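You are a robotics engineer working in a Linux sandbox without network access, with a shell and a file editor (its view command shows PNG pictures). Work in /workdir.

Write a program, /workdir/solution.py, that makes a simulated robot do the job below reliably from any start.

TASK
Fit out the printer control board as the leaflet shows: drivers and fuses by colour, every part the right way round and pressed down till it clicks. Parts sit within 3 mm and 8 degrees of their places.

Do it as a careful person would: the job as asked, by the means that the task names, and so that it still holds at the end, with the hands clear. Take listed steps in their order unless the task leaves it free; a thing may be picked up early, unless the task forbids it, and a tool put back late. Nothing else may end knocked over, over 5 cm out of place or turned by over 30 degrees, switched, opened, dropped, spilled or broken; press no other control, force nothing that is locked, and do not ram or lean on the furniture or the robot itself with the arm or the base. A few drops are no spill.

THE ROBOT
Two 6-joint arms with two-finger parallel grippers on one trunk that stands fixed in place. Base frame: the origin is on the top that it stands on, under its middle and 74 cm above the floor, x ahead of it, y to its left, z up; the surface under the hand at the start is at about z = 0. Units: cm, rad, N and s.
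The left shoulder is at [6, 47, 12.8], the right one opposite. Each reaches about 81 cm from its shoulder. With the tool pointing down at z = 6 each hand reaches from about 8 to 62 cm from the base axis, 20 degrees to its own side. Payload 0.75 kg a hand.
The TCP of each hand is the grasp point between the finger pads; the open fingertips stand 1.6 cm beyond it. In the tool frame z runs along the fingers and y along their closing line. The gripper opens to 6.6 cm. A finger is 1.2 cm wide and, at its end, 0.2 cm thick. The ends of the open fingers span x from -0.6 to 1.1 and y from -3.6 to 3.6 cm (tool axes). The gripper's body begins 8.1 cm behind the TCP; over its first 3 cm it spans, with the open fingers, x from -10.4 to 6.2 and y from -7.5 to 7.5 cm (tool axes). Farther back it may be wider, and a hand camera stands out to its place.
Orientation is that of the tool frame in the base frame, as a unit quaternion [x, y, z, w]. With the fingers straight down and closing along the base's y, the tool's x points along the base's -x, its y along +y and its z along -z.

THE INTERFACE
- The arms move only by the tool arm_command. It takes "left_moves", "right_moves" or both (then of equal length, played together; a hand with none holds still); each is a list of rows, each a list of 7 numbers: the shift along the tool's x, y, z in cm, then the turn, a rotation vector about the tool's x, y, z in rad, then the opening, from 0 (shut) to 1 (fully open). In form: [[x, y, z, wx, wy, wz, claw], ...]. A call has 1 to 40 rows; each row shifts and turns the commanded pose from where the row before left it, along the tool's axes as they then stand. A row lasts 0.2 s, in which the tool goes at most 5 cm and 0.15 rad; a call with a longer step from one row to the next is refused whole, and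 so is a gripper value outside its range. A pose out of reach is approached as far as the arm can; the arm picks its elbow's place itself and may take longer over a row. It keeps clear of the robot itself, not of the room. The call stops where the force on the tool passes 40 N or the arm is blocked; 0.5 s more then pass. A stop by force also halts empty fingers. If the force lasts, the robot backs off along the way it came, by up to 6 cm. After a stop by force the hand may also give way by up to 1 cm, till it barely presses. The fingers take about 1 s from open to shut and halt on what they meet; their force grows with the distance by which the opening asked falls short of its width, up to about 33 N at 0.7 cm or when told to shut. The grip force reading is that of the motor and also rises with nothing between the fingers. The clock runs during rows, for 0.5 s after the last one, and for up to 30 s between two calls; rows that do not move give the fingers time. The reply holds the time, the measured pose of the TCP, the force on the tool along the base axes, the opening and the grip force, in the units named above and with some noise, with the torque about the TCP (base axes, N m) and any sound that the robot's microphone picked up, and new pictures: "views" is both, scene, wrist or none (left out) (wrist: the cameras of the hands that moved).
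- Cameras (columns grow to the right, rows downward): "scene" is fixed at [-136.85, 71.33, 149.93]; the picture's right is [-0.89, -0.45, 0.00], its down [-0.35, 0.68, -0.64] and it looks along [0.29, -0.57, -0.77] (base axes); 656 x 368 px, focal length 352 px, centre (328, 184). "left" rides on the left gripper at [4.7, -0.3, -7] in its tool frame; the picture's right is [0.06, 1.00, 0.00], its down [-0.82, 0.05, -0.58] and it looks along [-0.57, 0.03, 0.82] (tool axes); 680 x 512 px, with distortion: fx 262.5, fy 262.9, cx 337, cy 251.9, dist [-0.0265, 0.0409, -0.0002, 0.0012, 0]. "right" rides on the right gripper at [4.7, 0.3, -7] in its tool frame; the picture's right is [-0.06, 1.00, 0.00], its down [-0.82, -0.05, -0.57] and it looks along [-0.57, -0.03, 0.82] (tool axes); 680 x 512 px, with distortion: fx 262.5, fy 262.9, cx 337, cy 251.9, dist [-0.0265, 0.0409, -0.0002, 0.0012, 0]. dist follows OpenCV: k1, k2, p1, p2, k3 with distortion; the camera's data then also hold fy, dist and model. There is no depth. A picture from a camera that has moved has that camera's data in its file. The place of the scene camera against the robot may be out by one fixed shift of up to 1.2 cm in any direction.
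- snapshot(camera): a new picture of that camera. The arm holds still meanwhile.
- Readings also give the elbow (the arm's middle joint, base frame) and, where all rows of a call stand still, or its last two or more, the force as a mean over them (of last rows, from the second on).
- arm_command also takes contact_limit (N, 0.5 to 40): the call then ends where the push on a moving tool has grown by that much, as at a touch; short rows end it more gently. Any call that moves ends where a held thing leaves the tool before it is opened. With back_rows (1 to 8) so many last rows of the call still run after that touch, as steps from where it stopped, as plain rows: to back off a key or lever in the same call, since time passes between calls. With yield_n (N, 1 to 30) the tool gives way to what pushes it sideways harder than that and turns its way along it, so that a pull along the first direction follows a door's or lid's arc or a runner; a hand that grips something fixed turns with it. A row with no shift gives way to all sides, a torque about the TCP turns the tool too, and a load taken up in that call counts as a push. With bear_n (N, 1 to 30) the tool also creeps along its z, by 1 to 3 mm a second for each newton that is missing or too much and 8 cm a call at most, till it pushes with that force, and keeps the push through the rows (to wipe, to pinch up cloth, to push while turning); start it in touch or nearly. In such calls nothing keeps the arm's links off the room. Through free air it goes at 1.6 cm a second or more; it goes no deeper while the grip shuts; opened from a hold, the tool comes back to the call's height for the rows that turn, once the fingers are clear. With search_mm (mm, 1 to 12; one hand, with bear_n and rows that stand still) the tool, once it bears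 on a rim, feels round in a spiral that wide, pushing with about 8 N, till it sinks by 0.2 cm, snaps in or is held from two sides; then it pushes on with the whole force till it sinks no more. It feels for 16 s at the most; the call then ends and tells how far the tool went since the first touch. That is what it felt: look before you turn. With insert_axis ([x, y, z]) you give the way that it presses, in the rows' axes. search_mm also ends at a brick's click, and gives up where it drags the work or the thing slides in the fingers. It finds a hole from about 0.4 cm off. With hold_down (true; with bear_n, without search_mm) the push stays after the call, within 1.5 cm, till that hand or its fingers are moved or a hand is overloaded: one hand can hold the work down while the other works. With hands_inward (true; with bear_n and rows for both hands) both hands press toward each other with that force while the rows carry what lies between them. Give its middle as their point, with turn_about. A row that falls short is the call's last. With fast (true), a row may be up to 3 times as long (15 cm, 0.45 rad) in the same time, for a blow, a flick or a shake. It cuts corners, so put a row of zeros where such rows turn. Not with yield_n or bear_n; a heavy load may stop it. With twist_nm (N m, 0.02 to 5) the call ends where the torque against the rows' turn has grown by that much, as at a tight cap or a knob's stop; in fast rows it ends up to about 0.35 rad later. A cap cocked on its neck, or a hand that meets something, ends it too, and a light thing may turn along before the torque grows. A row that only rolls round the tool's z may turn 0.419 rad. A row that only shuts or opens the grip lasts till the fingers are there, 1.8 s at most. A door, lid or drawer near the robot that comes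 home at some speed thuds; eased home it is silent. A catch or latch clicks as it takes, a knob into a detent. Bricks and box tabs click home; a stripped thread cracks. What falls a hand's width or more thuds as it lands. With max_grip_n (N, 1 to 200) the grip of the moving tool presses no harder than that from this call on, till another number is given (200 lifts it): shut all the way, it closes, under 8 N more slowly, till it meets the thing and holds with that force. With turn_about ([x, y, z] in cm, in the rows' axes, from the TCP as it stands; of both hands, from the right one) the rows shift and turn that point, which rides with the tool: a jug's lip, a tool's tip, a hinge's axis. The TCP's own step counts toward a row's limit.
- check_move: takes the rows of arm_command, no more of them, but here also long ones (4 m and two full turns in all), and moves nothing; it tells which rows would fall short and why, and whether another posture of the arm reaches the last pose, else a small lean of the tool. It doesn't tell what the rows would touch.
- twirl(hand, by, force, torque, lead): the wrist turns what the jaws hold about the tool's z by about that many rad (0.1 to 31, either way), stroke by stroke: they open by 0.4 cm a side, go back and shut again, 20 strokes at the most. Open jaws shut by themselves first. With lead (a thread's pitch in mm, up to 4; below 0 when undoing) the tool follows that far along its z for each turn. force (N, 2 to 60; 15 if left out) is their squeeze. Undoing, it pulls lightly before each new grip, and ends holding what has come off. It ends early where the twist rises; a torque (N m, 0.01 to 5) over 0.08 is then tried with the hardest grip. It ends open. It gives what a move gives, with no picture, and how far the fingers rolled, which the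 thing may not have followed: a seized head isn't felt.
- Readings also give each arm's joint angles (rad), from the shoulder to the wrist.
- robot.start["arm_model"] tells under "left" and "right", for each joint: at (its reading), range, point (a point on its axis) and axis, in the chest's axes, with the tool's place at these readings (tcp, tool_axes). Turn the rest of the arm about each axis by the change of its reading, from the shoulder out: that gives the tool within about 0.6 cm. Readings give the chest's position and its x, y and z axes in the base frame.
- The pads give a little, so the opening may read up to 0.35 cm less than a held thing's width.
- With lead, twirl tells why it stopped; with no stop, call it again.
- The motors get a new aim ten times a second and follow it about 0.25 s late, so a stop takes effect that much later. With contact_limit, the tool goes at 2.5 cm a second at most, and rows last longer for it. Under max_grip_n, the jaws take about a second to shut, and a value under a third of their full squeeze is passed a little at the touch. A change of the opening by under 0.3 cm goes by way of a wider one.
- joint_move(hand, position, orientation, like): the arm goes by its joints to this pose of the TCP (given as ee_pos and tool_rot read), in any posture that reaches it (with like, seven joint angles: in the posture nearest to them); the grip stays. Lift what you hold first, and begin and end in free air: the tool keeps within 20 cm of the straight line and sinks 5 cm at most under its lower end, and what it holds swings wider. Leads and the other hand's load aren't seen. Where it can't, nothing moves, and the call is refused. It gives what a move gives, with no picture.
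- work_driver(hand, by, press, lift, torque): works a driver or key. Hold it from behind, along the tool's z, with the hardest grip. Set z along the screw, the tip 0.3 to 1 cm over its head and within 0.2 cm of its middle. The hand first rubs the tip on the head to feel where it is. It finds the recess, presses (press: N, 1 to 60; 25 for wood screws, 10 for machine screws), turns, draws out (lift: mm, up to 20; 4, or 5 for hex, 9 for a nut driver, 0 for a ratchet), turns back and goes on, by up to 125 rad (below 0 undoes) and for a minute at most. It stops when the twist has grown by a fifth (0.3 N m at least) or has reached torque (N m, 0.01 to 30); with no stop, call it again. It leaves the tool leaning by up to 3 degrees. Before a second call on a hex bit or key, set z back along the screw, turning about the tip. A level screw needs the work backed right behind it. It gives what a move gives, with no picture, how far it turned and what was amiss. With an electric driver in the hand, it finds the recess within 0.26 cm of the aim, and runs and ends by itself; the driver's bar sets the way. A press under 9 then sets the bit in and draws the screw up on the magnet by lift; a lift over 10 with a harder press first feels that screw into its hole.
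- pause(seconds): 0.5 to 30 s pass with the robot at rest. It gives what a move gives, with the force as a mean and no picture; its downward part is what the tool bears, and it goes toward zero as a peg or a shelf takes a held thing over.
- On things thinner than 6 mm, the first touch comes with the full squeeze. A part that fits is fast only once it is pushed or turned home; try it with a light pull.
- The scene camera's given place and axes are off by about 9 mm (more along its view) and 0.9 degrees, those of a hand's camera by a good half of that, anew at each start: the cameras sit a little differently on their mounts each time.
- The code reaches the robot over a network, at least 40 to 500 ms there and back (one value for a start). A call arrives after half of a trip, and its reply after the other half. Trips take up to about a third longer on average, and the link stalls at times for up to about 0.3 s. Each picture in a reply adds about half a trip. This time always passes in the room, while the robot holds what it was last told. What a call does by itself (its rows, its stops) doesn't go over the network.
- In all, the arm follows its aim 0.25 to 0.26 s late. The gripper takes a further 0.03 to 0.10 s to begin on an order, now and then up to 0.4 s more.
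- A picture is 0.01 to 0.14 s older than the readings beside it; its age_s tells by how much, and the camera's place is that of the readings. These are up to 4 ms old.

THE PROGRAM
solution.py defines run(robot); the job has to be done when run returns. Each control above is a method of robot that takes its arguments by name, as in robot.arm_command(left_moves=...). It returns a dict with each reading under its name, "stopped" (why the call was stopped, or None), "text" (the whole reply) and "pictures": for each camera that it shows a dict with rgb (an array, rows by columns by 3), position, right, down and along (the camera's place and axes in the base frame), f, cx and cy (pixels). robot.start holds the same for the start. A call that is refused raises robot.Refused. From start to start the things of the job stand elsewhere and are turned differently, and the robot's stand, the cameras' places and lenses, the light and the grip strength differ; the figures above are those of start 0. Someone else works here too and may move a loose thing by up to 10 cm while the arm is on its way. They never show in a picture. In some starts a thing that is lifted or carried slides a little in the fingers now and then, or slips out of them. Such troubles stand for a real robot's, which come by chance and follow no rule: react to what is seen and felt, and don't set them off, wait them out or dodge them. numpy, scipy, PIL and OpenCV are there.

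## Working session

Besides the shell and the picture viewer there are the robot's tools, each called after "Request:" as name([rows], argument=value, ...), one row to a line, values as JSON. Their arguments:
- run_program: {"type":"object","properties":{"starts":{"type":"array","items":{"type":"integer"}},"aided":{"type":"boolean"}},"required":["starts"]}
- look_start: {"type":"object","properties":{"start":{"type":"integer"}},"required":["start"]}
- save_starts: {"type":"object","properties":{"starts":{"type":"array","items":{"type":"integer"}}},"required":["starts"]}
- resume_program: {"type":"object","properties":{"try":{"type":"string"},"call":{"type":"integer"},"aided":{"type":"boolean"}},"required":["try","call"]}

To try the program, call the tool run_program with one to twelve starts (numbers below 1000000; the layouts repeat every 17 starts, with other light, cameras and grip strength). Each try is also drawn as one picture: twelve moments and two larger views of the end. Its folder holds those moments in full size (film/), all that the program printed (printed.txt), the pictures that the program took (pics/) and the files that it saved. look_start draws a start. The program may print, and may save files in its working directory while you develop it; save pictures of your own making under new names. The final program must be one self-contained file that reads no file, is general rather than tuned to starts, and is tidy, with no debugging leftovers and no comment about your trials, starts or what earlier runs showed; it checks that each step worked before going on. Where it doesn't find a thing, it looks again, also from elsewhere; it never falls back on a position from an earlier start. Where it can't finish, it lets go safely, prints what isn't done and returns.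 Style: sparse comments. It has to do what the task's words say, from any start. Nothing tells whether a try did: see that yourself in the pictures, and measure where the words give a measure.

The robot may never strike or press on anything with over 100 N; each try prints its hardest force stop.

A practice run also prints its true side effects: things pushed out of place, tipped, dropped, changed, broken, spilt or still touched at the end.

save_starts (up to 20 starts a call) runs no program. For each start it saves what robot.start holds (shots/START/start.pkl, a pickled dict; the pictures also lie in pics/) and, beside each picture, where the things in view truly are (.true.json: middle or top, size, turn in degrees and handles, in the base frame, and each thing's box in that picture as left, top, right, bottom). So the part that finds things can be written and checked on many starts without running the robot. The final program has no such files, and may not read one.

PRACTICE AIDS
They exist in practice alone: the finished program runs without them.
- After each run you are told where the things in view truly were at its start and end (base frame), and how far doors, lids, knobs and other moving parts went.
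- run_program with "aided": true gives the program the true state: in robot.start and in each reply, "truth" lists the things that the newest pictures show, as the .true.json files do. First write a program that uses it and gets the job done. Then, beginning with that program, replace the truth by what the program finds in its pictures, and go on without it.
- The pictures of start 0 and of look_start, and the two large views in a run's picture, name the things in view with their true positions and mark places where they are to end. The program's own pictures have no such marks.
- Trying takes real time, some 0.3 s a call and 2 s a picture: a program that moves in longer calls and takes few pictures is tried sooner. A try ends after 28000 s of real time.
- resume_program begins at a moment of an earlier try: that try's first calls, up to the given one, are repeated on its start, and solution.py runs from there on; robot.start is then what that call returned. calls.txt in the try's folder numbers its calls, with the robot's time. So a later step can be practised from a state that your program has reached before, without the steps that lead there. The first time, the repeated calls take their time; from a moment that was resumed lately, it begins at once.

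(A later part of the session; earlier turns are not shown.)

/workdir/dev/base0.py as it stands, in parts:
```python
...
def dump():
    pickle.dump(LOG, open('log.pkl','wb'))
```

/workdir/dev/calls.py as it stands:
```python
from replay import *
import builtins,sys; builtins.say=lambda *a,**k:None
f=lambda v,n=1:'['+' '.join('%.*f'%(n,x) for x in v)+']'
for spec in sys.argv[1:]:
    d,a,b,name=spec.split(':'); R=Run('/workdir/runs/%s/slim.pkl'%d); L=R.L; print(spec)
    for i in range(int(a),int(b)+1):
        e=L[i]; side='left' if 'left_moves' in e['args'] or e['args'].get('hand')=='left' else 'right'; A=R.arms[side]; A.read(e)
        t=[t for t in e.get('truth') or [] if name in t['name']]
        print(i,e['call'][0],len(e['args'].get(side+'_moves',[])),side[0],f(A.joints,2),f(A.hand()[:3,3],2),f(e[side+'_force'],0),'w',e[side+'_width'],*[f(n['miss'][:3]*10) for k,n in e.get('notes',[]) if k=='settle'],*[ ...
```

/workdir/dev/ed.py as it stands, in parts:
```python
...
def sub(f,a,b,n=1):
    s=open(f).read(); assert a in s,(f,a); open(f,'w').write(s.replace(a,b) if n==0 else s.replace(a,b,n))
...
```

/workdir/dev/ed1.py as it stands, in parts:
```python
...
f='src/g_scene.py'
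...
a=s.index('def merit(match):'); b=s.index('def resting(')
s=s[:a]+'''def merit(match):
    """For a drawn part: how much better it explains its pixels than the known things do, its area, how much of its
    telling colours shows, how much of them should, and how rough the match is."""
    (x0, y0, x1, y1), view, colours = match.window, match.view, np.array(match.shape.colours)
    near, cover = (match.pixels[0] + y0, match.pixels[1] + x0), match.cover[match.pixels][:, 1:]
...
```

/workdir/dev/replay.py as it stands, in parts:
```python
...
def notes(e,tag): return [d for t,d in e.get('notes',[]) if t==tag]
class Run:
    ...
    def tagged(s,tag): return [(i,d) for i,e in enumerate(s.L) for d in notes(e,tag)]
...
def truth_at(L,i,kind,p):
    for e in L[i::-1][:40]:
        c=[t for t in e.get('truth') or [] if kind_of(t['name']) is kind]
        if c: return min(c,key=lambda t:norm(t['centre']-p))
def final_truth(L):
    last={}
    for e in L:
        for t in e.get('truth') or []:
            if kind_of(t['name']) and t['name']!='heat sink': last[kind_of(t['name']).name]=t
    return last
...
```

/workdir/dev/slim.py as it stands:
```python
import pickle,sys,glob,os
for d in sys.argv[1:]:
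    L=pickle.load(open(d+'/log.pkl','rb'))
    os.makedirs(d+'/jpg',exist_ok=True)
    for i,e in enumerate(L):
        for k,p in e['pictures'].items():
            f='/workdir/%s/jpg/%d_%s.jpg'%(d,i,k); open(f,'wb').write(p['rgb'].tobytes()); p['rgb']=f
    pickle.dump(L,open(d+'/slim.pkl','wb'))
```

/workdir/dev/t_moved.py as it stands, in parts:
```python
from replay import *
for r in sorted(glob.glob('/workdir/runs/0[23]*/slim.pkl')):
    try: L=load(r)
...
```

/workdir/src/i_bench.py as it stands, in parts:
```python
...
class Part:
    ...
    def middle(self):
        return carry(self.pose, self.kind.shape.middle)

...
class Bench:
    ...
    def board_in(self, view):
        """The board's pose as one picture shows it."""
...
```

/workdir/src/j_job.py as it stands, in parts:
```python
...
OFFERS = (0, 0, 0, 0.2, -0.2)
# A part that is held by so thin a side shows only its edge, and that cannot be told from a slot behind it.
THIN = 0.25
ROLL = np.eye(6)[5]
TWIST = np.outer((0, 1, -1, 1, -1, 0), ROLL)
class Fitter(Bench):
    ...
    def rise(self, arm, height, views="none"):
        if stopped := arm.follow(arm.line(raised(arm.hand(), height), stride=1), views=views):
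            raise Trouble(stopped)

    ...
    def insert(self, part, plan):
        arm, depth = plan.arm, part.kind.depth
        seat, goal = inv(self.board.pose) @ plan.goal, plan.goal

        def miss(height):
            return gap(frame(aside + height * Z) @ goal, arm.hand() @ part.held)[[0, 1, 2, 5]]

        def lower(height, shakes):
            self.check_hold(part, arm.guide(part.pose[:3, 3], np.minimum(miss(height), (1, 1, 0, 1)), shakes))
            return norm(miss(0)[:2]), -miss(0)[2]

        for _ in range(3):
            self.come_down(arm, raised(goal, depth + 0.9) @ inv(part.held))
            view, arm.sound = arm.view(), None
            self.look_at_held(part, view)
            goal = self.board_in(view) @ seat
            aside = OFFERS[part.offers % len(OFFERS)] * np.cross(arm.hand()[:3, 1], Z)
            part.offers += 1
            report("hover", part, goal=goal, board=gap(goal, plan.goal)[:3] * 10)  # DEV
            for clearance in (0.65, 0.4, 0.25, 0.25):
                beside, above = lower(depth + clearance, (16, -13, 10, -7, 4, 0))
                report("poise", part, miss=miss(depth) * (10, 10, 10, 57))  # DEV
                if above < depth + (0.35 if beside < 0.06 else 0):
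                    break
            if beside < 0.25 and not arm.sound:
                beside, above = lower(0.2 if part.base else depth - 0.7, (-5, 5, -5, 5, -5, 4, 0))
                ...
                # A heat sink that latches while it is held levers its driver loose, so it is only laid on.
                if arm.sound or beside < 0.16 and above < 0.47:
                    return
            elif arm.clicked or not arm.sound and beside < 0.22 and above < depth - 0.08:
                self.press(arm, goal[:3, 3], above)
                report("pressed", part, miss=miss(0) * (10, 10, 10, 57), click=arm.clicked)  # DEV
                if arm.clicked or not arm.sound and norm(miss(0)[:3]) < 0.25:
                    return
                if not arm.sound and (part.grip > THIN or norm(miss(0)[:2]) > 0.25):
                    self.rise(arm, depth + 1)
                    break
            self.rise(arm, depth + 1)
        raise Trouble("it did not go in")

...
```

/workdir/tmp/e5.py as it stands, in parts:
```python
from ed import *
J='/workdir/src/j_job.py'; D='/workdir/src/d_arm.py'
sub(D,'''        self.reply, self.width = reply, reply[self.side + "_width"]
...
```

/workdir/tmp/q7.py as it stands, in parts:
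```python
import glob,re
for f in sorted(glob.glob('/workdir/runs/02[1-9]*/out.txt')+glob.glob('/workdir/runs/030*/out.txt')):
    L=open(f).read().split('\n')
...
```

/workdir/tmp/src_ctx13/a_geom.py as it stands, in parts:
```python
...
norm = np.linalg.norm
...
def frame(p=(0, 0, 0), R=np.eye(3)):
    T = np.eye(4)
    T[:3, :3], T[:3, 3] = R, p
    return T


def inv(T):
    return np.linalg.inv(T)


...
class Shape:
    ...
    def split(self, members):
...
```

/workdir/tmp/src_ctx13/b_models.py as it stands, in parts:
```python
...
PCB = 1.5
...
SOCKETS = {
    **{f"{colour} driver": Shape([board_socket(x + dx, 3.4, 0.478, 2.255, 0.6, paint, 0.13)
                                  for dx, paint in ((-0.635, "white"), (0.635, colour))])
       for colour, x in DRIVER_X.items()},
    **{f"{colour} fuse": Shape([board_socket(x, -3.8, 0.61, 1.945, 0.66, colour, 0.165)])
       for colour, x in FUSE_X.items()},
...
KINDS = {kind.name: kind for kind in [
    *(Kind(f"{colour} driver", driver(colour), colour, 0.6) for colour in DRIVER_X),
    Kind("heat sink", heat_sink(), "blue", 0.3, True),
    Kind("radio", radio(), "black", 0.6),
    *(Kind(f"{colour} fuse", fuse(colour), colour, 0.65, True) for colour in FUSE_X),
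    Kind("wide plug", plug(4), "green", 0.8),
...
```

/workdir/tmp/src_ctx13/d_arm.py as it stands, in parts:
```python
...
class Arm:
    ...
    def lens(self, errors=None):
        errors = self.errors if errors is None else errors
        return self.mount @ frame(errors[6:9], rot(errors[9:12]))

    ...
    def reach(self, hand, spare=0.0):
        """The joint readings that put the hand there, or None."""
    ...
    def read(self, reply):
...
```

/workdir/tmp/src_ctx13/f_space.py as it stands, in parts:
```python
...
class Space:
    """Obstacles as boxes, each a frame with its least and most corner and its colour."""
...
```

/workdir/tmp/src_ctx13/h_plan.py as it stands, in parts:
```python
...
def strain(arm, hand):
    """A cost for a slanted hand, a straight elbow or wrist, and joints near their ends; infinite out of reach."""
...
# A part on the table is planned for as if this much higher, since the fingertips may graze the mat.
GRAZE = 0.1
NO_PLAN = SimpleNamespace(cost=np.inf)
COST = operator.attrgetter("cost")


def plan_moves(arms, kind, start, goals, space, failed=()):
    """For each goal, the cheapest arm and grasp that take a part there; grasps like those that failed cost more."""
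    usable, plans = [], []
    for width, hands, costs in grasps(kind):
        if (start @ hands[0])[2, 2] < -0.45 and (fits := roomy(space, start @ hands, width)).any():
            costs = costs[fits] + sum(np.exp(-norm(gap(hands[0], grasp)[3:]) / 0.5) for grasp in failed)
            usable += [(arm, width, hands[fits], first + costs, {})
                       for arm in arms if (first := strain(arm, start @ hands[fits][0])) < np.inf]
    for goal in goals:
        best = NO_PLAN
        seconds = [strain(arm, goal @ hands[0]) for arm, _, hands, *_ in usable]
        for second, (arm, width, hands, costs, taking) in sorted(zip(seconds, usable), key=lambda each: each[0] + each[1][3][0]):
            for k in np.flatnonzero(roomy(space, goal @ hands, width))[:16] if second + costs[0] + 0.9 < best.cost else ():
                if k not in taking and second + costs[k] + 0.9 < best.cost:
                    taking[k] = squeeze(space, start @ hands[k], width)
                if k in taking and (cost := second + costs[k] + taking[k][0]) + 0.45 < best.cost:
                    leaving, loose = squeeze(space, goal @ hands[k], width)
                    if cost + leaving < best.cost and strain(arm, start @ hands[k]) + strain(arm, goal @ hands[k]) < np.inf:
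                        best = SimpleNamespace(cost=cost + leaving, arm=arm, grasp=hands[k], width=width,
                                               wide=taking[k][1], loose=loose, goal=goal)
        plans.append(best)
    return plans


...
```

Request:
run_program(starts=[79,81,70,78,74,82], aided=true)

```text
start 79: the program ran to its end; ended at 204 s after 73 calls; force stops 0; side effects: none; picture: runs/039_start79/film.png
truly, at the start (base frame, cm): purple motor driver middle [25.9, 17.2, 1.2], turned -92.0 degrees; red motor driver middle [40.2, 9.8, 0.6], turned 123.0 degrees; yellow motor driver middle [26.2, 24.6, 0.6], turned 176.0 degrees; pink motor driver middle [25.7, 12.4, 1.2], turned -92.0 degrees; wide terminal plug middle [31.0, -18.4, 0.7], turned -6.0 degrees; narrow terminal plug middle [34.7, -2.1, 1.2], turned -13.0 degrees; relay middle [37.5, -5.8, 1.5], turned 48.0 degrees; memory card middle [20.6, 17.6, 2.2], turned -92.0 degrees; heat sink middle [42.2, -21.6, 0.8], turned -65.0 degrees; heat sink middle [35.3, -26.8, 0.8], turned -175.0 degrees; fuse holder middle [24.3, -25.4, 0.7], turned -93.0 degrees; driver holder middle [26.2, 14.8, 0.9], turned -92.0 degrees; leaflet middle [56.4, -7.8, 13.3], turned -94.0 degrees; retaining cap middle [33.2, 30.5, 0.8], turned -90.0 degrees; idler gear middle [26.4, 32.5, 0.8], turned -90.0 degrees; drive yoke middle [19.7, 29.8, 1.2], turned -90.0 degrees
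truly, at the end (base frame, cm): red motor driver middle [40.2, 9.8, 0.6], turned 123.0 degrees; brown fuse middle [18.8, -27.9, 1.6], turned 167.0 degrees; red fuse middle [12.9, -33.0, 0.3], turned -128.0 degrees; blue fuse middle [11.2, -8.7, 0.3], turned -45.0 degrees; wide terminal plug middle [31.0, -18.4, 0.7], turned -6.0 degrees; narrow terminal plug middle [34.7, -2.1, 1.2], turned -13.0 degrees; relay middle [37.5, -5.8, 1.5], turned 48.0 degrees; memory card middle [23.7, -10.4, 3.0], turned -90.0 degrees; heat sink middle [13.5, 15.5, 0.8], turned 84.0 degrees; heat sink middle [42.2, -21.6, 0.8], turned -65.0 degrees; heat sink middle [9.6, -22.5, 0.8], turned 40.0 degrees; heat sink middle [35.3, -26.8, 0.8], turned -175.0 degrees; idler gear middle [26.4, 32.5, 0.8], turned -90.0 degrees; spur gear middle [33.7, 37.5, 0.6], turned -90.0 degrees; retaining cap middle [33.2, 30.5, 0.8], turned -90.0 degrees; fuse holder middle [24.3, -25.4, 0.7], turned -93.0 degrees
23 board [24.0 -3.3 -88.9] 5
calls 74 pics 37 real 447 cpu 96

start 81: the program ran to its end; ended at 268 s after 89 calls; force stops 0; side effects: none; picture: runs/039_start81/film.png
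truly, at the start (base frame, cm): purple motor driver middle [32.5, 21.1, 0.6], turned 66.0 degrees; red motor driver middle [27.3, 17.4, 0.6], turned -136.0 degrees; yellow motor driver middle [45.5, 21.8, 0.6], turned 100.0 degrees; pink motor driver middle [32.2, 12.9, 0.6], turned -88.0 degrees; red fuse middle [24.6, -32.6, 0.3], turned 46.0 degrees; wide terminal plug middle [37.7, -16.1, 1.2], turned 13.0 degrees; relay middle [34.0, -35.7, 1.5], turned -109.0 degrees; radio module middle [21.4, -22.3, 1.4], turned -67.0 degrees; heat sink middle [34.0, -8.2, 0.8], turned -58.0 degrees; heat sink middle [40.4, 4.2, 0.8], turned 58.0 degrees; heat sink middle [43.4, -1.6, 0.8], turned 117.0 degrees; retaining cap middle [33.2, 30.5, 0.8], turned -90.0 degrees; fuse holder middle [26.7, -23.3, 0.7], turned -90.0 degrees; driver holder middle [14.2, 18.5, 0.9], turned -68.0 degrees; idler gear middle [26.4, 32.5, 0.8], turned -90.0 degrees; leaflet middle [56.6, -4.7, 13.3], turned -89.0 degrees
truly, at the end (base frame, cm): purple motor driver middle [32.5, 21.1, 0.6], turned 66.0 degrees; red motor driver middle [27.3, 17.4, 0.6], turned -136.0 degrees; yellow motor driver middle [45.5, 21.8, 0.6], turned 100.0 degrees; pink motor driver middle [32.2, 12.9, 0.6], turned -88.0 degrees; brown fuse middle [8.0, -22.3, 0.3], turned -142.0 degrees; red fuse middle [24.6, -32.6, 0.3], turned 46.0 degrees; blue fuse middle [6.5, -6.1, 0.3], turned 113.0 degrees; wide terminal plug middle [37.7, -16.1, 1.2], turned 13.0 degrees; narrow terminal plug middle [15.1, -5.1, 1.2], turned 80.0 degrees; relay middle [34.0, -35.7, 1.5], turned -109.0 degrees; radio module middle [21.4, -22.3, 1.4], turned -67.0 degrees; memory card middle [23.7, -10.4, 3.0], turned -90.0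 degrees; heat sink middle [34.0, -8.2, 0.8], turned -58.0 degrees; heat sink middle [40.4, 4.2, 0.8], turned 58.0 degrees; heat sink middle [43.4, -1.6, 0.8], turned 117.0 degrees; idler gear middle [26.4, 32.5, 0.8], turned -90.0 degrees
23 board [24.1 -3.0 -89.0] 6
calls 90 pics 39 real 503 cpu 96

start 70: the program ran to its end; ended at 368 s after 132 calls; force stops 0; side effects: none; picture: runs/039_start70/film.png
truly, at the start (base frame, cm): purple motor driver middle [24.4, 25.9, 0.6], turned 135.0 degrees; red motor driver middle [38.0, 2.2, 0.6], turned 167.0 degrees; yellow motor driver middle [38.5, 17.6, 0.6], turned 25.0 degrees; pink motor driver middle [26.3, 13.6, 1.2], turned -90.0 degrees; brown fuse middle [25.2, -17.1, 0.9], turned -69.0 degrees; blue fuse middle [25.3, -0.7, 1.7], turned 62.0 degrees; wide terminal plug middle [39.3, -2.1, 1.2], turned -51.0 degrees; relay middle [36.3, -7.2, 1.5], turned 19.0 degrees; radio module middle [26.0, -35.9, 0.8], turned 77.0 degrees; memory card middle [21.1, 18.6, 2.2], turned -90.0 degrees; heat sink middle [41.1, 11.2, 0.8], turned 42.0 degrees; heat sink middle [30.7, -32.3, 0.8], turned -65.0 degrees; heat sink middle [33.8, 3.7, 0.8], turned -112.0 degrees; leaflet middle [53.9, -13.8, 13.3], turned -88.0 degrees; driver holder middle [26.7, 16.0, 0.9], turned -90.0 degrees; fuse holder middle [29.2, -22.3, 0.7], turned -91.0 degrees
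truly, at the end (base frame, cm): red motor driver middle [38.0, 2.2, 0.6], turned 167.0 degrees; yellow motor driver middle [38.5, 17.6, 0.6], turned 25.0 degrees; brown fuse middle [25.2, -17.1, 0.9], turned -69.0 degrees; red fuse middle [3.4, -16.3, 0.3], turned 6.0 degrees; blue fuse middle [38.0, 7.4, 0.3], turned 4.0 degrees; wide terminal plug middle [39.3, -2.1, 1.2], turned -51.0 degrees; narrow terminal plug middle [8.2, -6.5, 1.2], turned 178.0 degrees; relay middle [36.3, -7.2, 1.5], turned 19.0 degrees; radio module middle [26.0, -35.9, 0.8], turned 77.0 degrees; memory card middle [23.7, -10.4, 3.0], turned -90.0 degrees; heat sink middle [12.1, 14.0, 0.8], turned -171.0 degrees; heat sink middle [41.1, 11.2, 0.8], turned 42.0 degrees; heat sink middle [30.7, -32.3, 0.8], turned -65.0 degrees; heat sink middle [33.8, 3.7, 0.8], turned -112.0 degrees; spur gear middle [33.7, 37.5, 0.6], turned -90.0 degrees; retaining cap middle [33.2, 30.5, 0.8], turned -90.0 degrees
23 board [24.3 -3.3 -89.5] 5
55 STOP stopped in row 8 (left hand): the held thing left the tool; the commanded pose is now the  [-2.0 2.2 -1.0]
56 TROUBLE blue fuse it is stuck
Not fitted: the blue fuse (it is stuck)
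calls 133 pics 43 real 586 cpu 106

start 78: the program ran to its end; ended at 205 s after 72 calls; force stops 0; side effects: none; picture: runs/039_start78/film.png
truly, at the start (base frame, cm): purple motor driver middle [36.9, 22.9, 0.6], turned -84.0 degrees; red motor driver middle [41.6, 0.2, 0.6], turned -171.0 degrees; yellow motor driver middle [33.7, 20.4, 1.2], turned 122.0 degrees; pink motor driver middle [25.5, 15.9, 1.2], turned 83.0 degrees; wide terminal plug middle [27.4, -36.0, 1.2], turned -112.0 degrees; narrow terminal plug middle [34.4, -6.4, 1.2], turned -155.0 degrees; relay middle [35.0, -14.6, 1.5], turned -122.0 degrees; heat sink middle [41.1, 6.5, 0.8], turned 100.0 degrees; heat sink middle [37.4, 10.0, 0.8], turned -158.0 degrees; heat sink middle [37.1, -22.5, 0.8], turned -123.0 degrees; driver holder middle [26.7, 16.0, 0.9], turned -90.0 degrees; leaflet middle [57.4, -2.4, 13.3], turned -91.0 degrees; fuse holder middle [25.6, -25.1, 0.7], turned -91.0 degrees; retaining cap middle [33.2, 30.5, 0.8], turned -90.0 degrees; idler gear middle [26.4, 32.5, 0.8], turned -90.0 degrees; spur gear middle [33.7, 37.5, 0.6], turned -90.0 degrees
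truly, at the end (base frame, cm): purple motor driver middle [36.9, 22.9, 0.6], turned -84.0 degrees; red motor driver middle [41.6, 0.2, 0.6], turned -171.0 degrees; yellow motor driver middle [33.7, 20.4, 1.2], turned 122.0 degrees; brown fuse middle [7.0, -9.9, 0.3], turned 117.0 degrees; red fuse middle [7.4, -21.8, 0.3], turned -42.0 degrees; blue fuse middle [19.7, -26.1, 1.1], turned 107.0 degrees; wide terminal plug middle [27.4, -36.0, 1.2], turned -112.0 degrees; narrow terminal plug middle [34.4, -6.4, 1.2], turned -155.0 degrees; relay middle [35.0, -14.6, 1.5], turned -122.0 degrees; memory card middle [23.7, -10.4, 3.0], turned -90.0 degrees; heat sink middle [41.1, 6.5, 0.8], turned 100.0 degrees; heat sink middle [37.4, 10.0, 0.8], turned -158.0 degrees; heat sink middle [37.1, -22.5, 0.8], turned -123.0 degrees; heat sink middle [16.9, -35.6, 0.8], turned 170.0 degrees; idler gear middle [26.4, 32.5, 0.8], turned -90.0 degrees; spur gear middle [33.7, 37.5, 0.6], turned -90.0 degrees
23 board [23.4 -3.8 -90.1] 6
calls 73 pics 37 real 441 cpu 95

start 74: the program ran to its end; ended at 415 s after 128 calls; force stops 0; side effects: none; picture: runs/039_start74/film.png
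truly, at the start (base frame, cm): purple motor driver middle [34.0, 7.1, 1.2], turned -132.0 degrees; red motor driver middle [39.9, -8.7, 0.6], turned -142.0 degrees; yellow motor driver middle [37.5, 11.8, 1.2], turned 91.0 degrees; pink motor driver middle [29.5, 2.9, 0.8], turned -122.0 degrees; brown fuse middle [21.5, -37.8, 0.3], turned -165.0 degrees; red fuse middle [37.0, -42.7, 0.3], turned -92.0 degrees; wide terminal plug middle [44.0, -23.8, 1.2], turned -1.0 degrees; narrow terminal plug middle [45.0, -6.9, 1.2], turned 59.0 degrees; relay middle [41.1, -15.4, 1.5], turned -53.0 degrees; radio module middle [31.1, -20.9, 0.8], turned -126.0 degrees; memory card middle [26.5, 14.7, 2.2], turned -92.0 degrees; memory stick middle [26.3, 9.3, 2.9], turned -92.0 degrees; heat sink middle [17.5, -4.6, 0.8], turned 158.0 degrees; heat sink middle [16.5, -19.2, 0.8], turned -100.0 degrees; heat sink middle [43.5, 8.9, 0.8], turned 14.0 degrees; heat sink middle [16.2, 1.7, 0.8], turned 113.0 degrees
truly, at the end (base frame, cm): purple motor driver middle [34.2, 7.0, 1.2], turned -131.0 degrees; red motor driver middle [39.9, -8.7, 0.6], turned -142.0 degrees; yellow motor driver middle [37.5, 11.7, 1.2], turned 92.0 degrees; pink motor driver middle [29.5, 2.9, 0.8], turned -122.0 degrees; brown fuse middle [21.5, -37.8, 0.3], turned -165.0 degrees; red fuse middle [37.0, -42.7, 0.3], turned -92.0 degrees; blue fuse middle [4.1, -15.8, 0.3], turned 14.0 degrees; wide terminal plug middle [44.0, -23.8, 1.2], turned -1.0 degrees; narrow terminal plug middle [45.0, -6.9, 1.2], turned 59.0 degrees; relay middle [41.1, -15.4, 1.5], turned -53.0 degrees; radio module middle [31.1, -20.9, 0.8], turned -126.0 degrees; memory card middle [28.7, -15.5, 3.0], turned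 -90.0 degrees; memory stick middle [28.4, -0.9, 3.7], turned -90.0 degrees; heat sink middle [16.5, -19.2, 0.8], turned -100.0 degrees; heat sink middle [43.5, 8.9, 0.8], turned 14.0 degrees; large gear middle [24.2, 33.0, 0.8], turned -90.0 degrees
23 board [28.8 -8.2 -89.8] 7
83 TROUBLE card it did not go in
calls 129 pics 49 real 641 cpu 124

start 82: the program ran to its end; ended at 226 s after 73 calls; force stops 0; side effects: none; picture: runs/039_start82/film.png
truly, at the start (base frame, cm): red motor driver middle [39.9, 9.7, 0.6], turned -22.0 degrees; yellow motor driver middle [23.4, 23.9, 1.2], turned 75.0 degrees; brown fuse middle [22.7, -23.3, 0.9], turned -172.0 degrees; wide terminal plug middle [39.2, -3.6, 1.2], turned -141.0 degrees; narrow terminal plug middle [38.2, -24.1, 1.2], turned -1.0 degrees; radio module middle [35.4, -30.9, 0.8], turned 27.0 degrees; heat sink middle [31.0, -36.8, 0.8], turned -25.0 degrees; heat sink middle [34.7, 4.9, 0.8], turned 88.0 degrees; heat sink middle [40.4, -17.1, 0.8], turned -180.0 degrees; driver holder middle [18.4, 18.1, 0.9], turned -60.0 degrees; leaflet middle [56.1, -2.6, 13.3], turned -94.0 degrees; fuse holder middle [25.4, -21.6, 0.7], turned -89.0 degrees; retaining cap middle [33.2, 30.5, 0.8], turned -90.0 degrees; idler gear middle [26.4, 32.5, 0.8], turned -90.0 degrees; spur gear middle [33.7, 37.5, 0.6], turned -90.0 degrees; small gear middle [25.7, 39.5, 0.8], turned -90.0 degrees
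truly, at the end (base frame, cm): red motor driver middle [39.9, 9.7, 0.6], turned -22.0 degrees; brown fuse middle [22.7, -23.3, 0.9], turned -172.0 degrees; red fuse middle [16.2, -36.2, 0.3], turned 113.0 degrees; blue fuse middle [6.6, -16.8, 0.3], turned -23.0 degrees; wide terminal plug middle [39.2, -3.6, 1.2], turned -141.0 degrees; narrow terminal plug middle [38.2, -24.1, 1.2], turned -1.0 degrees; relay middle [13.4, -29.2, 1.5], turned -127.0 degrees; radio module middle [35.4, -30.9, 0.8], turned 27.0 degrees; memory card middle [23.7, -10.4, 3.0], turned -90.0 degrees; heat sink middle [31.0, -36.8, 0.8], turned -25.0 degrees; heat sink middle [34.7, 4.9, 0.8], turned 88.0 degrees; heat sink middle [11.7, -15.7, 0.8], turned -2.0 degrees; heat sink middle [40.4, -17.1, 0.8], turned -180.0 degrees; idler gear middle [26.4, 32.5, 0.8], turned -90.0 degrees; spur gear middle [33.7, 37.5, 0.6], turned -90.0 degrees; retaining cap middle [33.2, 30.5, 0.8], turned -90.0 degrees
23 board [23.3 -3.5 -89.4] 6
calls 74 pics 39 real 475 cpu 99
```

```bash
cd /workdir; for d in runs/039*; do ./py dev/slim.py $d; done >/dev/null; grep -E " card|press " runs/039_*/out.txt | grep -v -E "poise|exam|stock|check|done" | sed 's/runs\/039_start//; s/\/out.txt//' | awk '/plan card/{f=1} /:2[0-9] |:3[0-9] /{f=0} f' | cut -c1-130
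```

```text
70:107 plan card left 3.01 tip [1.6 0.0 19.6] dir [0.3 0.0 -1.0] w 0.20 1.30
70:110 pre card fit -0.18 a 0.88 d [-1.2 1.1 -0.1] 3 err [3.0 2.5 -0.6] T0 y3
70:113 grip card miss 0.05 width -0.10 off [-0.7 -0.9 0.1]
70:115 held card fit 0.90 a 0.82 d [-0.0 -0.6 0.1] 0 err [3.8 1.2 -0.5] T0 y-0
70:120 held card fit 0.44 a 0.82 d [-0.1 0.4 0.3] 0 err [6.3 2.9 0.7] T0 y1
70:121 hover card board [-0.6 0.2 0.7]
70:126 down card miss [0.1 0.2 -8.8 -0.2]
70:127 press 11 4.16 [0.2 -0.6] [-3.3 7.4 2.8] False
70:128 press 17 9.88 [0.4 -0.7] [2.6 -8.1 11.8] True
70:128 pressed card miss [0.5 -0.6 1.1 0.2] click True
74:53 press 11 1.68 [0.2 -0.1] [2.0 -3.6 10.1] False
74:54 press 17 5.69 [0.1 -0.4] [5.1 -8.4 13.9] True
74:59 plan card right 4.12 tip [-2.1 0.0 22.2] dir [-0.5 0.0 -0.9] w 0.20 1.30
74:63 pre card fit -0.42 a 0.73 d [-0.5 3.1 -0.1] 2 err [-0.1 5.9 -0.9] T0 y3
74:66 grip card miss 0.11 width -0.13 off [-0.3 0.1 -1.6]
74:68 held card fit 0.88 a 0.80 d [0.3 2.6 0.3] 0 err [-0.0 6.1 -0.8] T1 y1
74:73 held card fit 0.28 a 0.82 d [-0.0 -0.2 -0.0] 0 err [0.7 5.2 -1.9] T0 y0
74:74 hover card board [-0.6 -0.8 0.2]
74:79 down card miss [1.3 -1.7 -8.5 -0.3]
74:80 press 11 0.37 [0.1 -0.3] [4.3 5.1 6.8] False
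74:81 press 17 0.88 [0.2 -0.3] [4.7 7.5 12.4] False
74:82 press 23 1.16 [0.1 -0.6] [2.2 3.5 15.6] False
74:82 pressed card miss [1.4 -2.3 -7.3 -0.2] click False
74:83 TROUBLE card it did not go in
74:93 stage card right 4.20 tip [0.0 1.0 15.9] dir [0.0 1.0 -0.0] w 2.36 3.46 onward 8.00
74:96 pre card fit 1.16 a 0.96 d [-0.1 -0.1 1.0] 0 err [0.5 3.1 0.9] T90 y1
74:98 grip card miss 0.11 width -0.06 off [0.1 0.0 0.7]
74:99 held card fit 1.18 a 0.95 d [-0.1 -0.0 -0.6] 0 err [0.7 3.0 0.0] T90 y-1
74:108 plan card right 7.67 tip [0.0 -1.8 24.8] dir [0.0 0.7 -0.7] w 2.36 3.46
74:111 pre card fit 0.92 a 0.94 d [-0.6 -0.1 0.2] 1 err [-0.4 3.2 -0.1] T90 y1
74:113 grip card miss 0.14 width -0.10 off [0.3 -0.3 1.5]
74:114 held card fit 0.43 a 0.83 d [0.9 -0.3 0.4] 0 err [1.0 2.3 0.5] T90 y0
74:117 held card fit 0.42 a 0.93 d [0.0 0.0 -0.3] 0 err [0.3 3.7 -0.4] T1 y0
74:117 hover card board [-0.9 1.7 0.2]
74:122 down card miss [0.5 0.2 -5.1 -0.1]
74:123 press 11 2.76 [0.5 -0.2] [0.7 4.0 8.4] False
74:124 press 17 6.34 [0.5 0.2] [1.2 5.0 15.2] True
74:124 pressed card miss [1.3 0.3 1.3 0.2] click True
78:41 press 11 2.38 [-0.0 -0.3] [-0.6 2.9 8.0] False
78:42 press 17 7.31 [-0.1 -0.4] [-0.7 0.5 8.8] True
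78:47 plan card left 3.03 tip [1.6 0.0 19.6] dir [0.3 0.0 -1.0] w 0.20 1.30
78:50 pre card fit -0.31 a 0.84 d [-0.3 -0.3 0.0] 3 err [-1.0 -3.6 -0.7] T0 y3
78:53 grip card miss 0.08 width -0.11 off [0.4 0.2 0.4]
78:55 held card fit 0.58 a 0.78 d [-0.0 -1.7 0.0] 0 err [-0.6 -5.3 -0.7] T1 y-0
78:60 held card fit 0.43 a 0.78 d [0.0 0.2 0.1] 0 err [-3.1 -3.3 -1.3] T0 y-1
78:61 hover card board [-0.2 0.0 -0.3]
78:66 down card miss [0.4 -0.8 -7.4 0.0]
78:67 press 11 3.39 [0.1 -0.3] [-1.1 -1.5 5.9] False
78:68 press 17 9.31 [-0.2 -0.6] [2.9 -10.8 11.3] True
78:68 pressed card miss [0.2 -1.5 1.9 0.0] click True
79:42 press 11 2.68 [0.0 0.2] [-0.3 1.6 7.0] False
79:43 press 17 7.58 [0.2 -0.2] [2.7 -3.1 10.6] True
79:48 plan card left 2.98 tip [1.6 0.0 19.6] dir [0.3 0.0 -1.0] w 0.20 1.30
79:51 pre card fit -0.57 a 0.83 d [0.5 -1.2 -0.0] 4 err [1.7 1.1 -0.0] T0 y6
79:54 grip card miss 0.13 width -0.10 off [0.2 -0.8 0.5]
79:56 held card fit 0.44 a 0.80 d [-0.1 -1.6 0.1] 0 err [2.3 0.2 0.3] T1 y1
79:61 held card fit 0.34 a 0.79 d [0.0 -0.6 -0.0] 0 err [4.5 3.0 -2.9] T1 y1
79:62 hover card board [0.1 0.7 -0.7]
79:67 down card miss [-0.2 0.7 -7.8 -0.1]
79:68 press 11 6.09 [-0.1 -1.3] [5.5 -14.3 9.1] False
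79:69 press 17 10.88 [-0.2 -1.5] [4.5 -13.1 16.0] True
79:69 pressed card miss [-0.3 -0.8 3.1 -0.2] click True
81:59 press 11 1.06 [0.1 -0.2] [0.9 -5.1 13.3] False
81:60 press 17 5.07 [-0.0 -0.7] [3.3 -7.5 15.1] True
81:65 plan card left 3.02 tip [1.6 0.0 19.6] dir [0.3 0.0 -1.0] w 0.20 1.30
81:68 pre card fit -0.37 a 0.87 d [0.9 -1.0 0.0] 0 err [2.3 1.5 -0.5] T0 y1
81:71 grip card miss 0.09 width -0.10 off [-0.7 -0.0 0.9]
81:73 held card fit 0.65 a 0.82 d [0.5 -1.1 0.6] 0 err [2.6 1.6 0.1] T1 y2
81:78 held card fit 0.66 a 0.81 d [-0.1 0.2 0.2] 0 err [4.7 5.5 -0.5] T0 y1
81:79 hover card board [-0.4 1.0 -0.2]
81:83 down card miss [-0.5 0.8 -7.5 -0.0]
81:84 press 11 5.98 [0.2 -0.7] [-0.4 1.6 4.6] False
81:85 press 17 9.14 [-0.1 -0.7] [2.8 -8.7 14.1] True
81:85 pressed card miss [-0.6 -0.1 1.6 0.1] click True
82:44 press 11 3.06 [-0.2 -0.7] [2.3 -6.9 9.7] False
82:45 press 17 7.88 [0.2 -0.6] [-1.6 3.1 9.2] True
82:50 plan card left 3.06 tip [1.6 0.0 19.6] dir [0.3 0.0 -1.0] w 0.20 1.30
82:53 pre card fit -0.22 a 0.87 d [-0.9 -0.2 0.1] 3 err [-5.0 -2.8 0.0] T0 y3
82:56 grip card miss 0.08 width -0.08 off [-0.3 -0.5 0.5]
82:58 held card fit 0.61 a 0.81 d [0.1 -0.1 0.1] 0 err [-4.1 -2.5 0.1] T1 y1
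82:63 held card fit 0.29 a 0.82 d [0.0 0.1 -0.1] 0 err [-3.2 0.4 -1.6] T1 y0
82:64 hover card board [0.2 0.9 -0.3]
82:67 down card miss [-0.2 0.9 -7.6 -0.0]
82:68 press 11 4.85 [0.2 -0.4] [-1.4 6.7 4.2] False
82:69 press 17 9.46 [0.3 -0.5] [2.5 -9.4 13.1] True
82:69 pressed card miss [0.2 0.4 1.9 0.0] click True
```

```bash
cd /workdir; grep -E "^(7[4-9]|8[0-3]) " runs/039_start74/out.txt | cut -c1-120; ./py dev/calls.py 039_start74:72:83:"memory card"; grep -h -E " down | pressed " runs/03[78]*/out.txt | grep -v sink | ./py -c "
import sys,re,numpy as np
rows=[]
for l in sys.stdin:
    v=np.array(re.search(r'\[(.*?)\]',l).group(1).split(),float); n=l.split(' miss')[0].split()[-1]
    if ' down ' in l: rows.append([n,np.hypot(*v[:2]),v[2],None])
    else: rows[-1][3]='True' in l
for a,b in((0,.5),(.5,1),(1,1.3),(1.3,1.6),(1.6,1.9),(1.9,2.2),(2.2,9)):
    r=[x for x in rows if a<=x[1]<b]; print(a,b,len(r),'click',sum(x[3]==True for x in r),'fail',[x[0] for x in r if x[3]==False],'none',[x[0] for x in r if x[3] is None])
"
```

```text
74 hover card board [-0.6 -0.8 0.2]
75 poise card miss [1.2 1.1 -5.2 -0.0]
76 poise card miss [2.1 1.7 -1.2 -0.3]
77 poise card miss [-0.7 -0.6 -1.9 0.1]
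78 poise card miss [0.2 0.4 0.5 0.1]
79 down card miss [1.3 -1.7 -8.5 -0.3]
80 press 11 0.37 [0.1 -0.3] [4.3 5.1 6.8] False
81 press 17 0.88 [0.2 -0.3] [4.7 7.5 12.4] False
82 press 23 1.16 [0.1 -0.6] [2.2 3.5 15.6] False
82 pressed card miss [1.4 -2.3 -7.3 -0.2] click False
83 TROUBLE card it did not go in
039_start74:72:83:memory card
72 a 5 r [0.76 0.04 2.17 0.59 0.67 -1.25] [28.82 -15.25 5.79] [1 2 6] w 0.07 ([28.7, -15.8, 5.6], 0, -90.0)  
73 a 3 r [0.74 0.07 2.14 0.59 0.69 -1.27] [29.95 -15.30 5.65] [-8 -6 -1] w 0.07 ([29.9, -15.8, 5.4], 0, -90.0)  
74 a 3 r [0.76 0.04 2.16 0.59 0.67 -1.25] [29.03 -15.19 6.00] [9 8 -2] w 0.07 ([28.9, -15.7, 5.8], 0, -90.0)  
75 a 7 r [0.76 0.05 2.17 0.59 0.67 -1.25] [28.67 -15.44 5.27] [1 -1 4] w 0.07 ([28.6, -16.0, 5.1], 1, -90.0)  
76 a 7 r [0.76 0.06 2.17 0.59 0.67 -1.26] [28.60 -15.47 4.88] [-2 -3 2] w 0.07 ([28.5, -16.0, 4.7], 1, -90.0)  
77 a 7 r [0.76 0.06 2.17 0.60 0.66 -1.27] [28.85 -15.27 4.95] [-1 -1 3] w 0.07 ([28.7, -15.8, 4.7], 1, -90.0)  
78 a 7 r [0.76 0.07 2.17 0.60 0.66 -1.26] [28.77 -15.36 4.71] [1 1 -2] w 0.07 ([28.7, -15.9, 4.5], 1, -90.0)  
79 a 8 r [0.77 0.08 2.17 0.61 0.66 -1.28] [28.67 -15.15 4.41] [-5 -5 3] w 0.07 ([28.6, -15.7, 4.2], 1, -90.0)  
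80 a 4 r [0.77 0.08 2.17 0.61 0.65 -1.28] [28.66 -15.12 4.37] [4 5 7] w 0.07 ([28.6, -15.6, 4.1], 1, -90.0)  
81 a 4 r [0.77 0.08 2.17 0.61 0.65 -1.28] [28.65 -15.12 4.32] [5 8 12] w 0.07 ([28.6, -15.6, 4.1], 1, -90.0)  
82 a 4 r [0.77 0.08 2.17 0.61 0.65 -1.28] [28.66 -15.09 4.29] [2 4 16] w 0.08 ([28.6, -15.6, 4.1], 1, -90.0)  
83 a 5 r [0.77 0.03 2.15 0.56 0.71 -1.22] [28.51 -15.20 6.49] [0 0 -8] w 0.07 ([28.4, -15.7, 6.3], 1, -90.0)  
0 0.5 83 click 73 fail ['driver', 'driver', 'driver', 'driver', 'driver', 'driver', 'driver', 'driver', 'driver', 'driver'] none []
0.5 1 113 click 104 fail ['radio', 'fuse', 'driver', 'driver', 'driver', 'card'] none ['stick', 'driver', 'card']
1 1.3 41 click 40 fail ['card'] none []
1.3 1.6 24 click 20 fail [] none ['driver', 'fuse', 'driver', 'card']
1.6 1.9 11 click 7 fail ['fuse', 'card', 'card'] none ['driver']
1.9 2.2 4 click 3 fail [] none ['stick']
2.2 9 8 click 0 fail [] none ['fuse', 'card', 'fuse', 'fuse', 'fuse', 'driver', 'fuse', 'plug']
```

```bash
cd /workdir; cat > dev/t_elev.py <<'E'
from replay import *
import re
rows=[]
for r in sorted(glob.glob('/workdir/runs/03[3-9]*/slim.pkl')):
    try: R=Run(r)
    except Exception as e: continue
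    txt=open(r.replace('slim.pkl','out.txt')).read().splitlines(); fin=final_truth(R.L)
    for i,d in R.tagged('hover'):
        if d['kind']=='heat sink': continue
        j=max(k for k in range(i-3,i+1) if notes(R.L[k],'view')); vw=notes(R.L[j],'view')[-1]; a=R.arms[vw['side']]
        hand=d['pose']@inv(d['held']); cam=(hand@a.lens())[:3,3]; ray=d['pose'][:3,3]-cam; el=np.degrees(np.arctan2(ray@np.cross(hand[:3,1],Z),-ray[2]))
        nxt=[l for l in txt if l.split()[0].isdigit() and i<int(l.split()[0])<i+16 and re.search(' (pressed|hover|TROUBLE) ',l)]
        ok=bool(nxt) and 'True' in nxt[0]
        p=[(k,x) for k in range(i,i+6) if k<len(R.L) for x in notes(R.L[k],'poise')][0]
        t=truth_at(R.L,p[0],KINDS[d['kind']],d['pose'][:3,3]); f=fin.get(d['kind'])
        if t is None or f is None: continue
        e=(np.array(t['centre'])-f['centre'])*10+p[1]['miss'][:3]; e[2]-=KINDS[d['kind']].depth*10
        rows.append((r.split('/')[-2],d['kind'],el,ok,e@np.cross(hand[:3,1],Z),e@hand[:3,1],e[2]))
pickle.dump(rows,open('tmp/elev.pkl','wb'))
for a,b in((-90,-50),(-50,-40),(-40,-30),(-30,-20),(-20,-10),(-10,0),(0,10),(10,20),(20,30),(30,40),(40,50),(50,60),(60,90)):
    x=[r for r in rows if a<=r[2]<b and abs(r[4])<9]
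    if x: E=np.array([r[4:] for r in x]); print(a,b,len(x),'ok %.2f'%np.mean([r[3] for r in x]),E.mean(0).round(1),E.std(0).round(1))
for r in rows:
    if r[1]=='card' and r[0]>'038': print(r[0],'%.0f'%r[2],r[3],np.round(r[4:],1))
E
./py dev/t_elev.py
```

```text
-30 -20 1 ok 1.00 [ 1.4  0.2 -2.2] [0. 0. 0.]
-20 -10 48 ok 0.90 [ 0.2 -0.3  0.6] [1.3 3.8 1. ]
-10 0 17 ok 0.82 [-0.  -0.   0.1] [0.5 0.5 0.8]
0 10 10 ok 1.00 [-0.5  0.   1.3] [0.6 0.6 1.2]
10 20 43 ok 0.74 [ 0.2  0.3 -0.2] [0.5 0.5 1. ]
20 30 197 ok 0.92 [-0.3  0.   0.6] [0.7 0.5 1.1]
30 40 47 ok 0.87 [ 0.4 -0.4  1.4] [1.6 2.  1.1]
40 50 5 ok 0.60 [-0.1 -0.3  0.8] [0.6 0.3 1.3]
50 60 3 ok 0.67 [-1.  -0.4  1.8] [2.1 0.2 2.5]
60 90 36 ok 0.83 [-1.2 -0.3  0.3] [1.1 0.8 1. ]
038_start73 36 True [ 0.3 -0.2  2.3]
038_start74 51 True [-0.1 -0.6  3.3]
038_start75 37 True [0.4 0.7 1.8]
038_start76 33 True [ 1.6 -0.3  0.2]
038_start77 31 True [2.6 0.1 0.4]
038_start78 34 True [ 0.5 -0.   1.4]
038_start79 36 False [ 3.8 -0.   2.7]
038_start79 64 False [-1.5 -4.3  5.1]
038_start79 -8 True [-0.6 -0.8 -0.7]
038_start80 36 True [ 0.2 -0.7  1.7]
038_start81 31 False [ 101.1 -111.9   32.7]
038_start81 -8 False [-113.9  -95.8   29.1]
038_start81 -9 False [-113.8  -95.1   28.5]
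038_start81 -10 False [-111.4  -96.    28.4]
038_start82 34 True [1.5 0.1 1.8]
039_start70 36 True [ 0.6 -0.2  1.7]
039_start74 51 False [-3.9 -0.2  3.8]
039_start74 -13 True [-0.2  0.6  0.8]
039_start78 35 True [1.7 0.5 2.1]
039_start79 38 True [ 1.2 -0.1  3.5]
039_start81 34 True [ 0.2 -0.9  1.7]
039_start82 33 True [ 0.8 -0.5  1.6]
```

```bash
cd /workdir; cat > tmp/e.py <<'E'
from ed import *
J='/workdir/src/j_job.py'; H='/workdir/src/h_plan.py'
sub(J,'''# A part that is held by so thin a side shows only its edge, and that cannot be told from a slot behind it.
THIN = 0.25
''','')
sub(H,'''GRAZE = 0.1
''','''GRAZE = 0.1
# A part held by so thin a side shows only its edge, which has to be seen from above and against a plain ground.
THIN = 0.25
''')
sub(H,'''        seconds = [strain(arm, goal @ hands[0]) for arm, _, hands, *_ in usable]''',
'''        seconds = [strain(arm, goal @ hands[0]) + 8 * (width < THIN) * max(-0.3 - (goal @ hands[0])[2, 0], 0)
                   for arm, width, hands, *_ in usable]''')
sub(J,'''        seat, goal = inv(self.board.pose) @ plan.goal, plan.goal
''','''        seat, goal, drift = inv(self.board.pose) @ plan.goal, plan.goal, 0
''')
sub(J,'''            goal = self.board_in(view) @ seat
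            aside = OFFERS[part.offers % len(OFFERS)] * np.cross(arm.hand()[:3, 1], Z)
''','''            goal, along = self.board_in(view) @ seat, np.cross(arm.hand()[:3, 1], Z)
            aside = (drift or OFFERS[part.offers % len(OFFERS)]) * along
''')
sub(J,'''                if not arm.sound and (part.grip > THIN or norm(miss(0)[:2]) > 0.25):
                    self.rise(arm, depth + 1)
                    break
''','''                if not arm.sound and (part.grip > THIN or norm((arm.hand() @ part.held - part.pose)[:2, 3]) > 0.2):
                    self.rise(arm, depth + 1)
                    break
                drift = (aside - miss(0)[:3]) @ along * (not arm.sound)
''')
E
./py tmp/e.py; sed -i "s/^WANT=.*/WANT=[]/" dev/rep.py; ./py dev/build.py dev/hooks.py dev/rep.py; ./py -c "import solution"; cat > dev/t_plan_card.py <<'E'
from replay import *
from h_plan import *
np.set_printoptions(precision=2,suppress=True)
for r in sorted(glob.glob('/workdir/runs/03[78]*/slim.pkl')):
    R=Run(r); i,d=[(i,d) for i,d in R.tagged('exam') if d['kind']=='card'][0]; k=KINDS['card']
    seat=R.B@frame((*SOCKETS['card'].middle[:2],PCB))
    p=plan_moves(list(R.arms.values()),k,d['found'],[seat],Space(d['boxes']))[0]
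    print(r[-11:-9],d['found'][:2,3].round(),p.arm.side,'%.2f'%p.cost,p.width,'xz %.2f'%(seat@p.grasp)[2,0],p.arm.reach(d['found']@p.grasp),p.arm.reach(seat@p.grasp))
E
./py dev/t_plan_card.py
```

```text
63 [24. 23.] left 3.02 0.2 xz -0.26 [ 0.79 -0.02  2.3   0.25  0.85 -1.47] [ 1.27  0.83  0.9   0.    1.19 -0.33]
64 [ 8. 19.] left 3.02 0.2 xz -0.26 [ 1.54 -0.17  2.47 -0.08  0.6   0.46] [ 1.22  0.79  0.96  0.16  1.14 -0.38]
65 [12. 17.] left 3.07 0.2 xz -0.26 [ 1.45 -0.11  2.4  -0.19  0.56  0.51] [ 1.27  0.79  0.95  0.05  1.11 -0.33]
66 [26. 19.] left 3.39 0.2 xz -0.26 [ 0.83  0.05  2.2   0.31  0.73 -0.9 ] [ 1.14  0.88  0.78  0.15  1.24 -0.44]
67 [21. 19.] left 2.96 0.2 xz -0.26 [ 0.98 -0.05  2.33  0.29  0.63 -0.78] [ 1.24  0.77  0.98  0.14  1.11 -0.38]
68 [27. 17.] left 4.47 0.2 xz 0.50 [0.71 0.07 2.29 0.78 0.65 1.63] [1.15 0.87 0.88 0.26 0.94 2.66]
69 [25. 23.] left 3.00 0.2 xz -0.26 [ 0.81 -0.05  2.34  0.26  0.66 -1.03] [ 1.26  0.8   0.94  0.07  1.13 -0.36]
70 [21. 19.] left 3.00 0.2 xz -0.26 [ 0.98 -0.03  2.31  0.27  0.67 -0.79] [ 1.24  0.79  0.94  0.11  1.16 -0.37]
71 [22. 13.] right 3.60 0.2 xz 0.38 [1.26 0.78 1.04 0.2  0.96 2.79] [0.9  0.01 2.26 0.47 0.61 2.16]
72 [26. 19.] left 3.45 0.2 xz 0.38 [0.77 0.02 2.3  0.51 0.64 1.93] [1.13 0.77 1.04 0.19 1.01 2.6 ]
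73 [19. 20.] left 3.46 0.2 xz -0.26 [ 1.06 -0.1   2.41  0.17  0.58 -0.62] [ 1.19  0.88  0.79  0.07  1.18 -0.46]
74 [27. 15.] right 4.32 0.2 xz 0.50 [1.2  0.83 0.99 0.2  0.85 2.71] [0.75 0.09 2.21 0.68 0.61 1.77]
75 [13. 23.] left 3.06 0.2 xz -0.26 [ 1.16 -0.24  2.53  0.26  0.69 -0.99] [ 1.26  0.81  0.92  0.04  1.16 -0.35]
76 [22. 19.] left 3.07 0.2 xz -0.26 [ 0.97 -0.01  2.29  0.21  0.72 -0.78] [ 1.24  0.83  0.89  0.06  1.22 -0.35]
77 [21. 19.] left 3.01 0.2 xz -0.26 [ 1.   -0.04  2.33  0.27  0.63 -0.78] [ 1.25  0.79  0.95  0.1   1.12 -0.36]
78 [21. 18.] left 3.04 0.2 xz -0.26 [ 0.99 -0.03  2.3   0.24  0.67 -0.79] [ 1.25  0.81  0.92  0.07  1.17 -0.38]
79 [21. 18.] left 2.98 0.2 xz -0.26 [ 1.02 -0.01  2.29  0.25  0.66 -0.77] [ 1.25  0.8   0.95  0.09  1.13 -0.36]
80 [24. 23.] left 3.02 0.2 xz -0.26 [ 0.79 -0.02  2.31  0.25  0.84 -1.46] [ 1.27  0.82  0.91 -0.    1.18 -0.32]
81 [ 8. 19.] left 3.01 0.2 xz -0.26 [ 1.54 -0.17  2.47 -0.09  0.6   0.47] [ 1.22  0.79  0.96  0.16  1.14 -0.38]
82 [12. 17.] left 3.05 0.2 xz -0.26 [ 1.45 -0.11  2.4  -0.18  0.57  0.5 ] [ 1.27  0.79  0.95  0.05  1.11 -0.33]
```

```bash
cd /workdir; df -h /workdir | tail -1; grep -c . solution.py; grep "^WANT" solution.py
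```

```text
/dev/vda        252G   14G   68G  17% /
1993
WANT=[]
```

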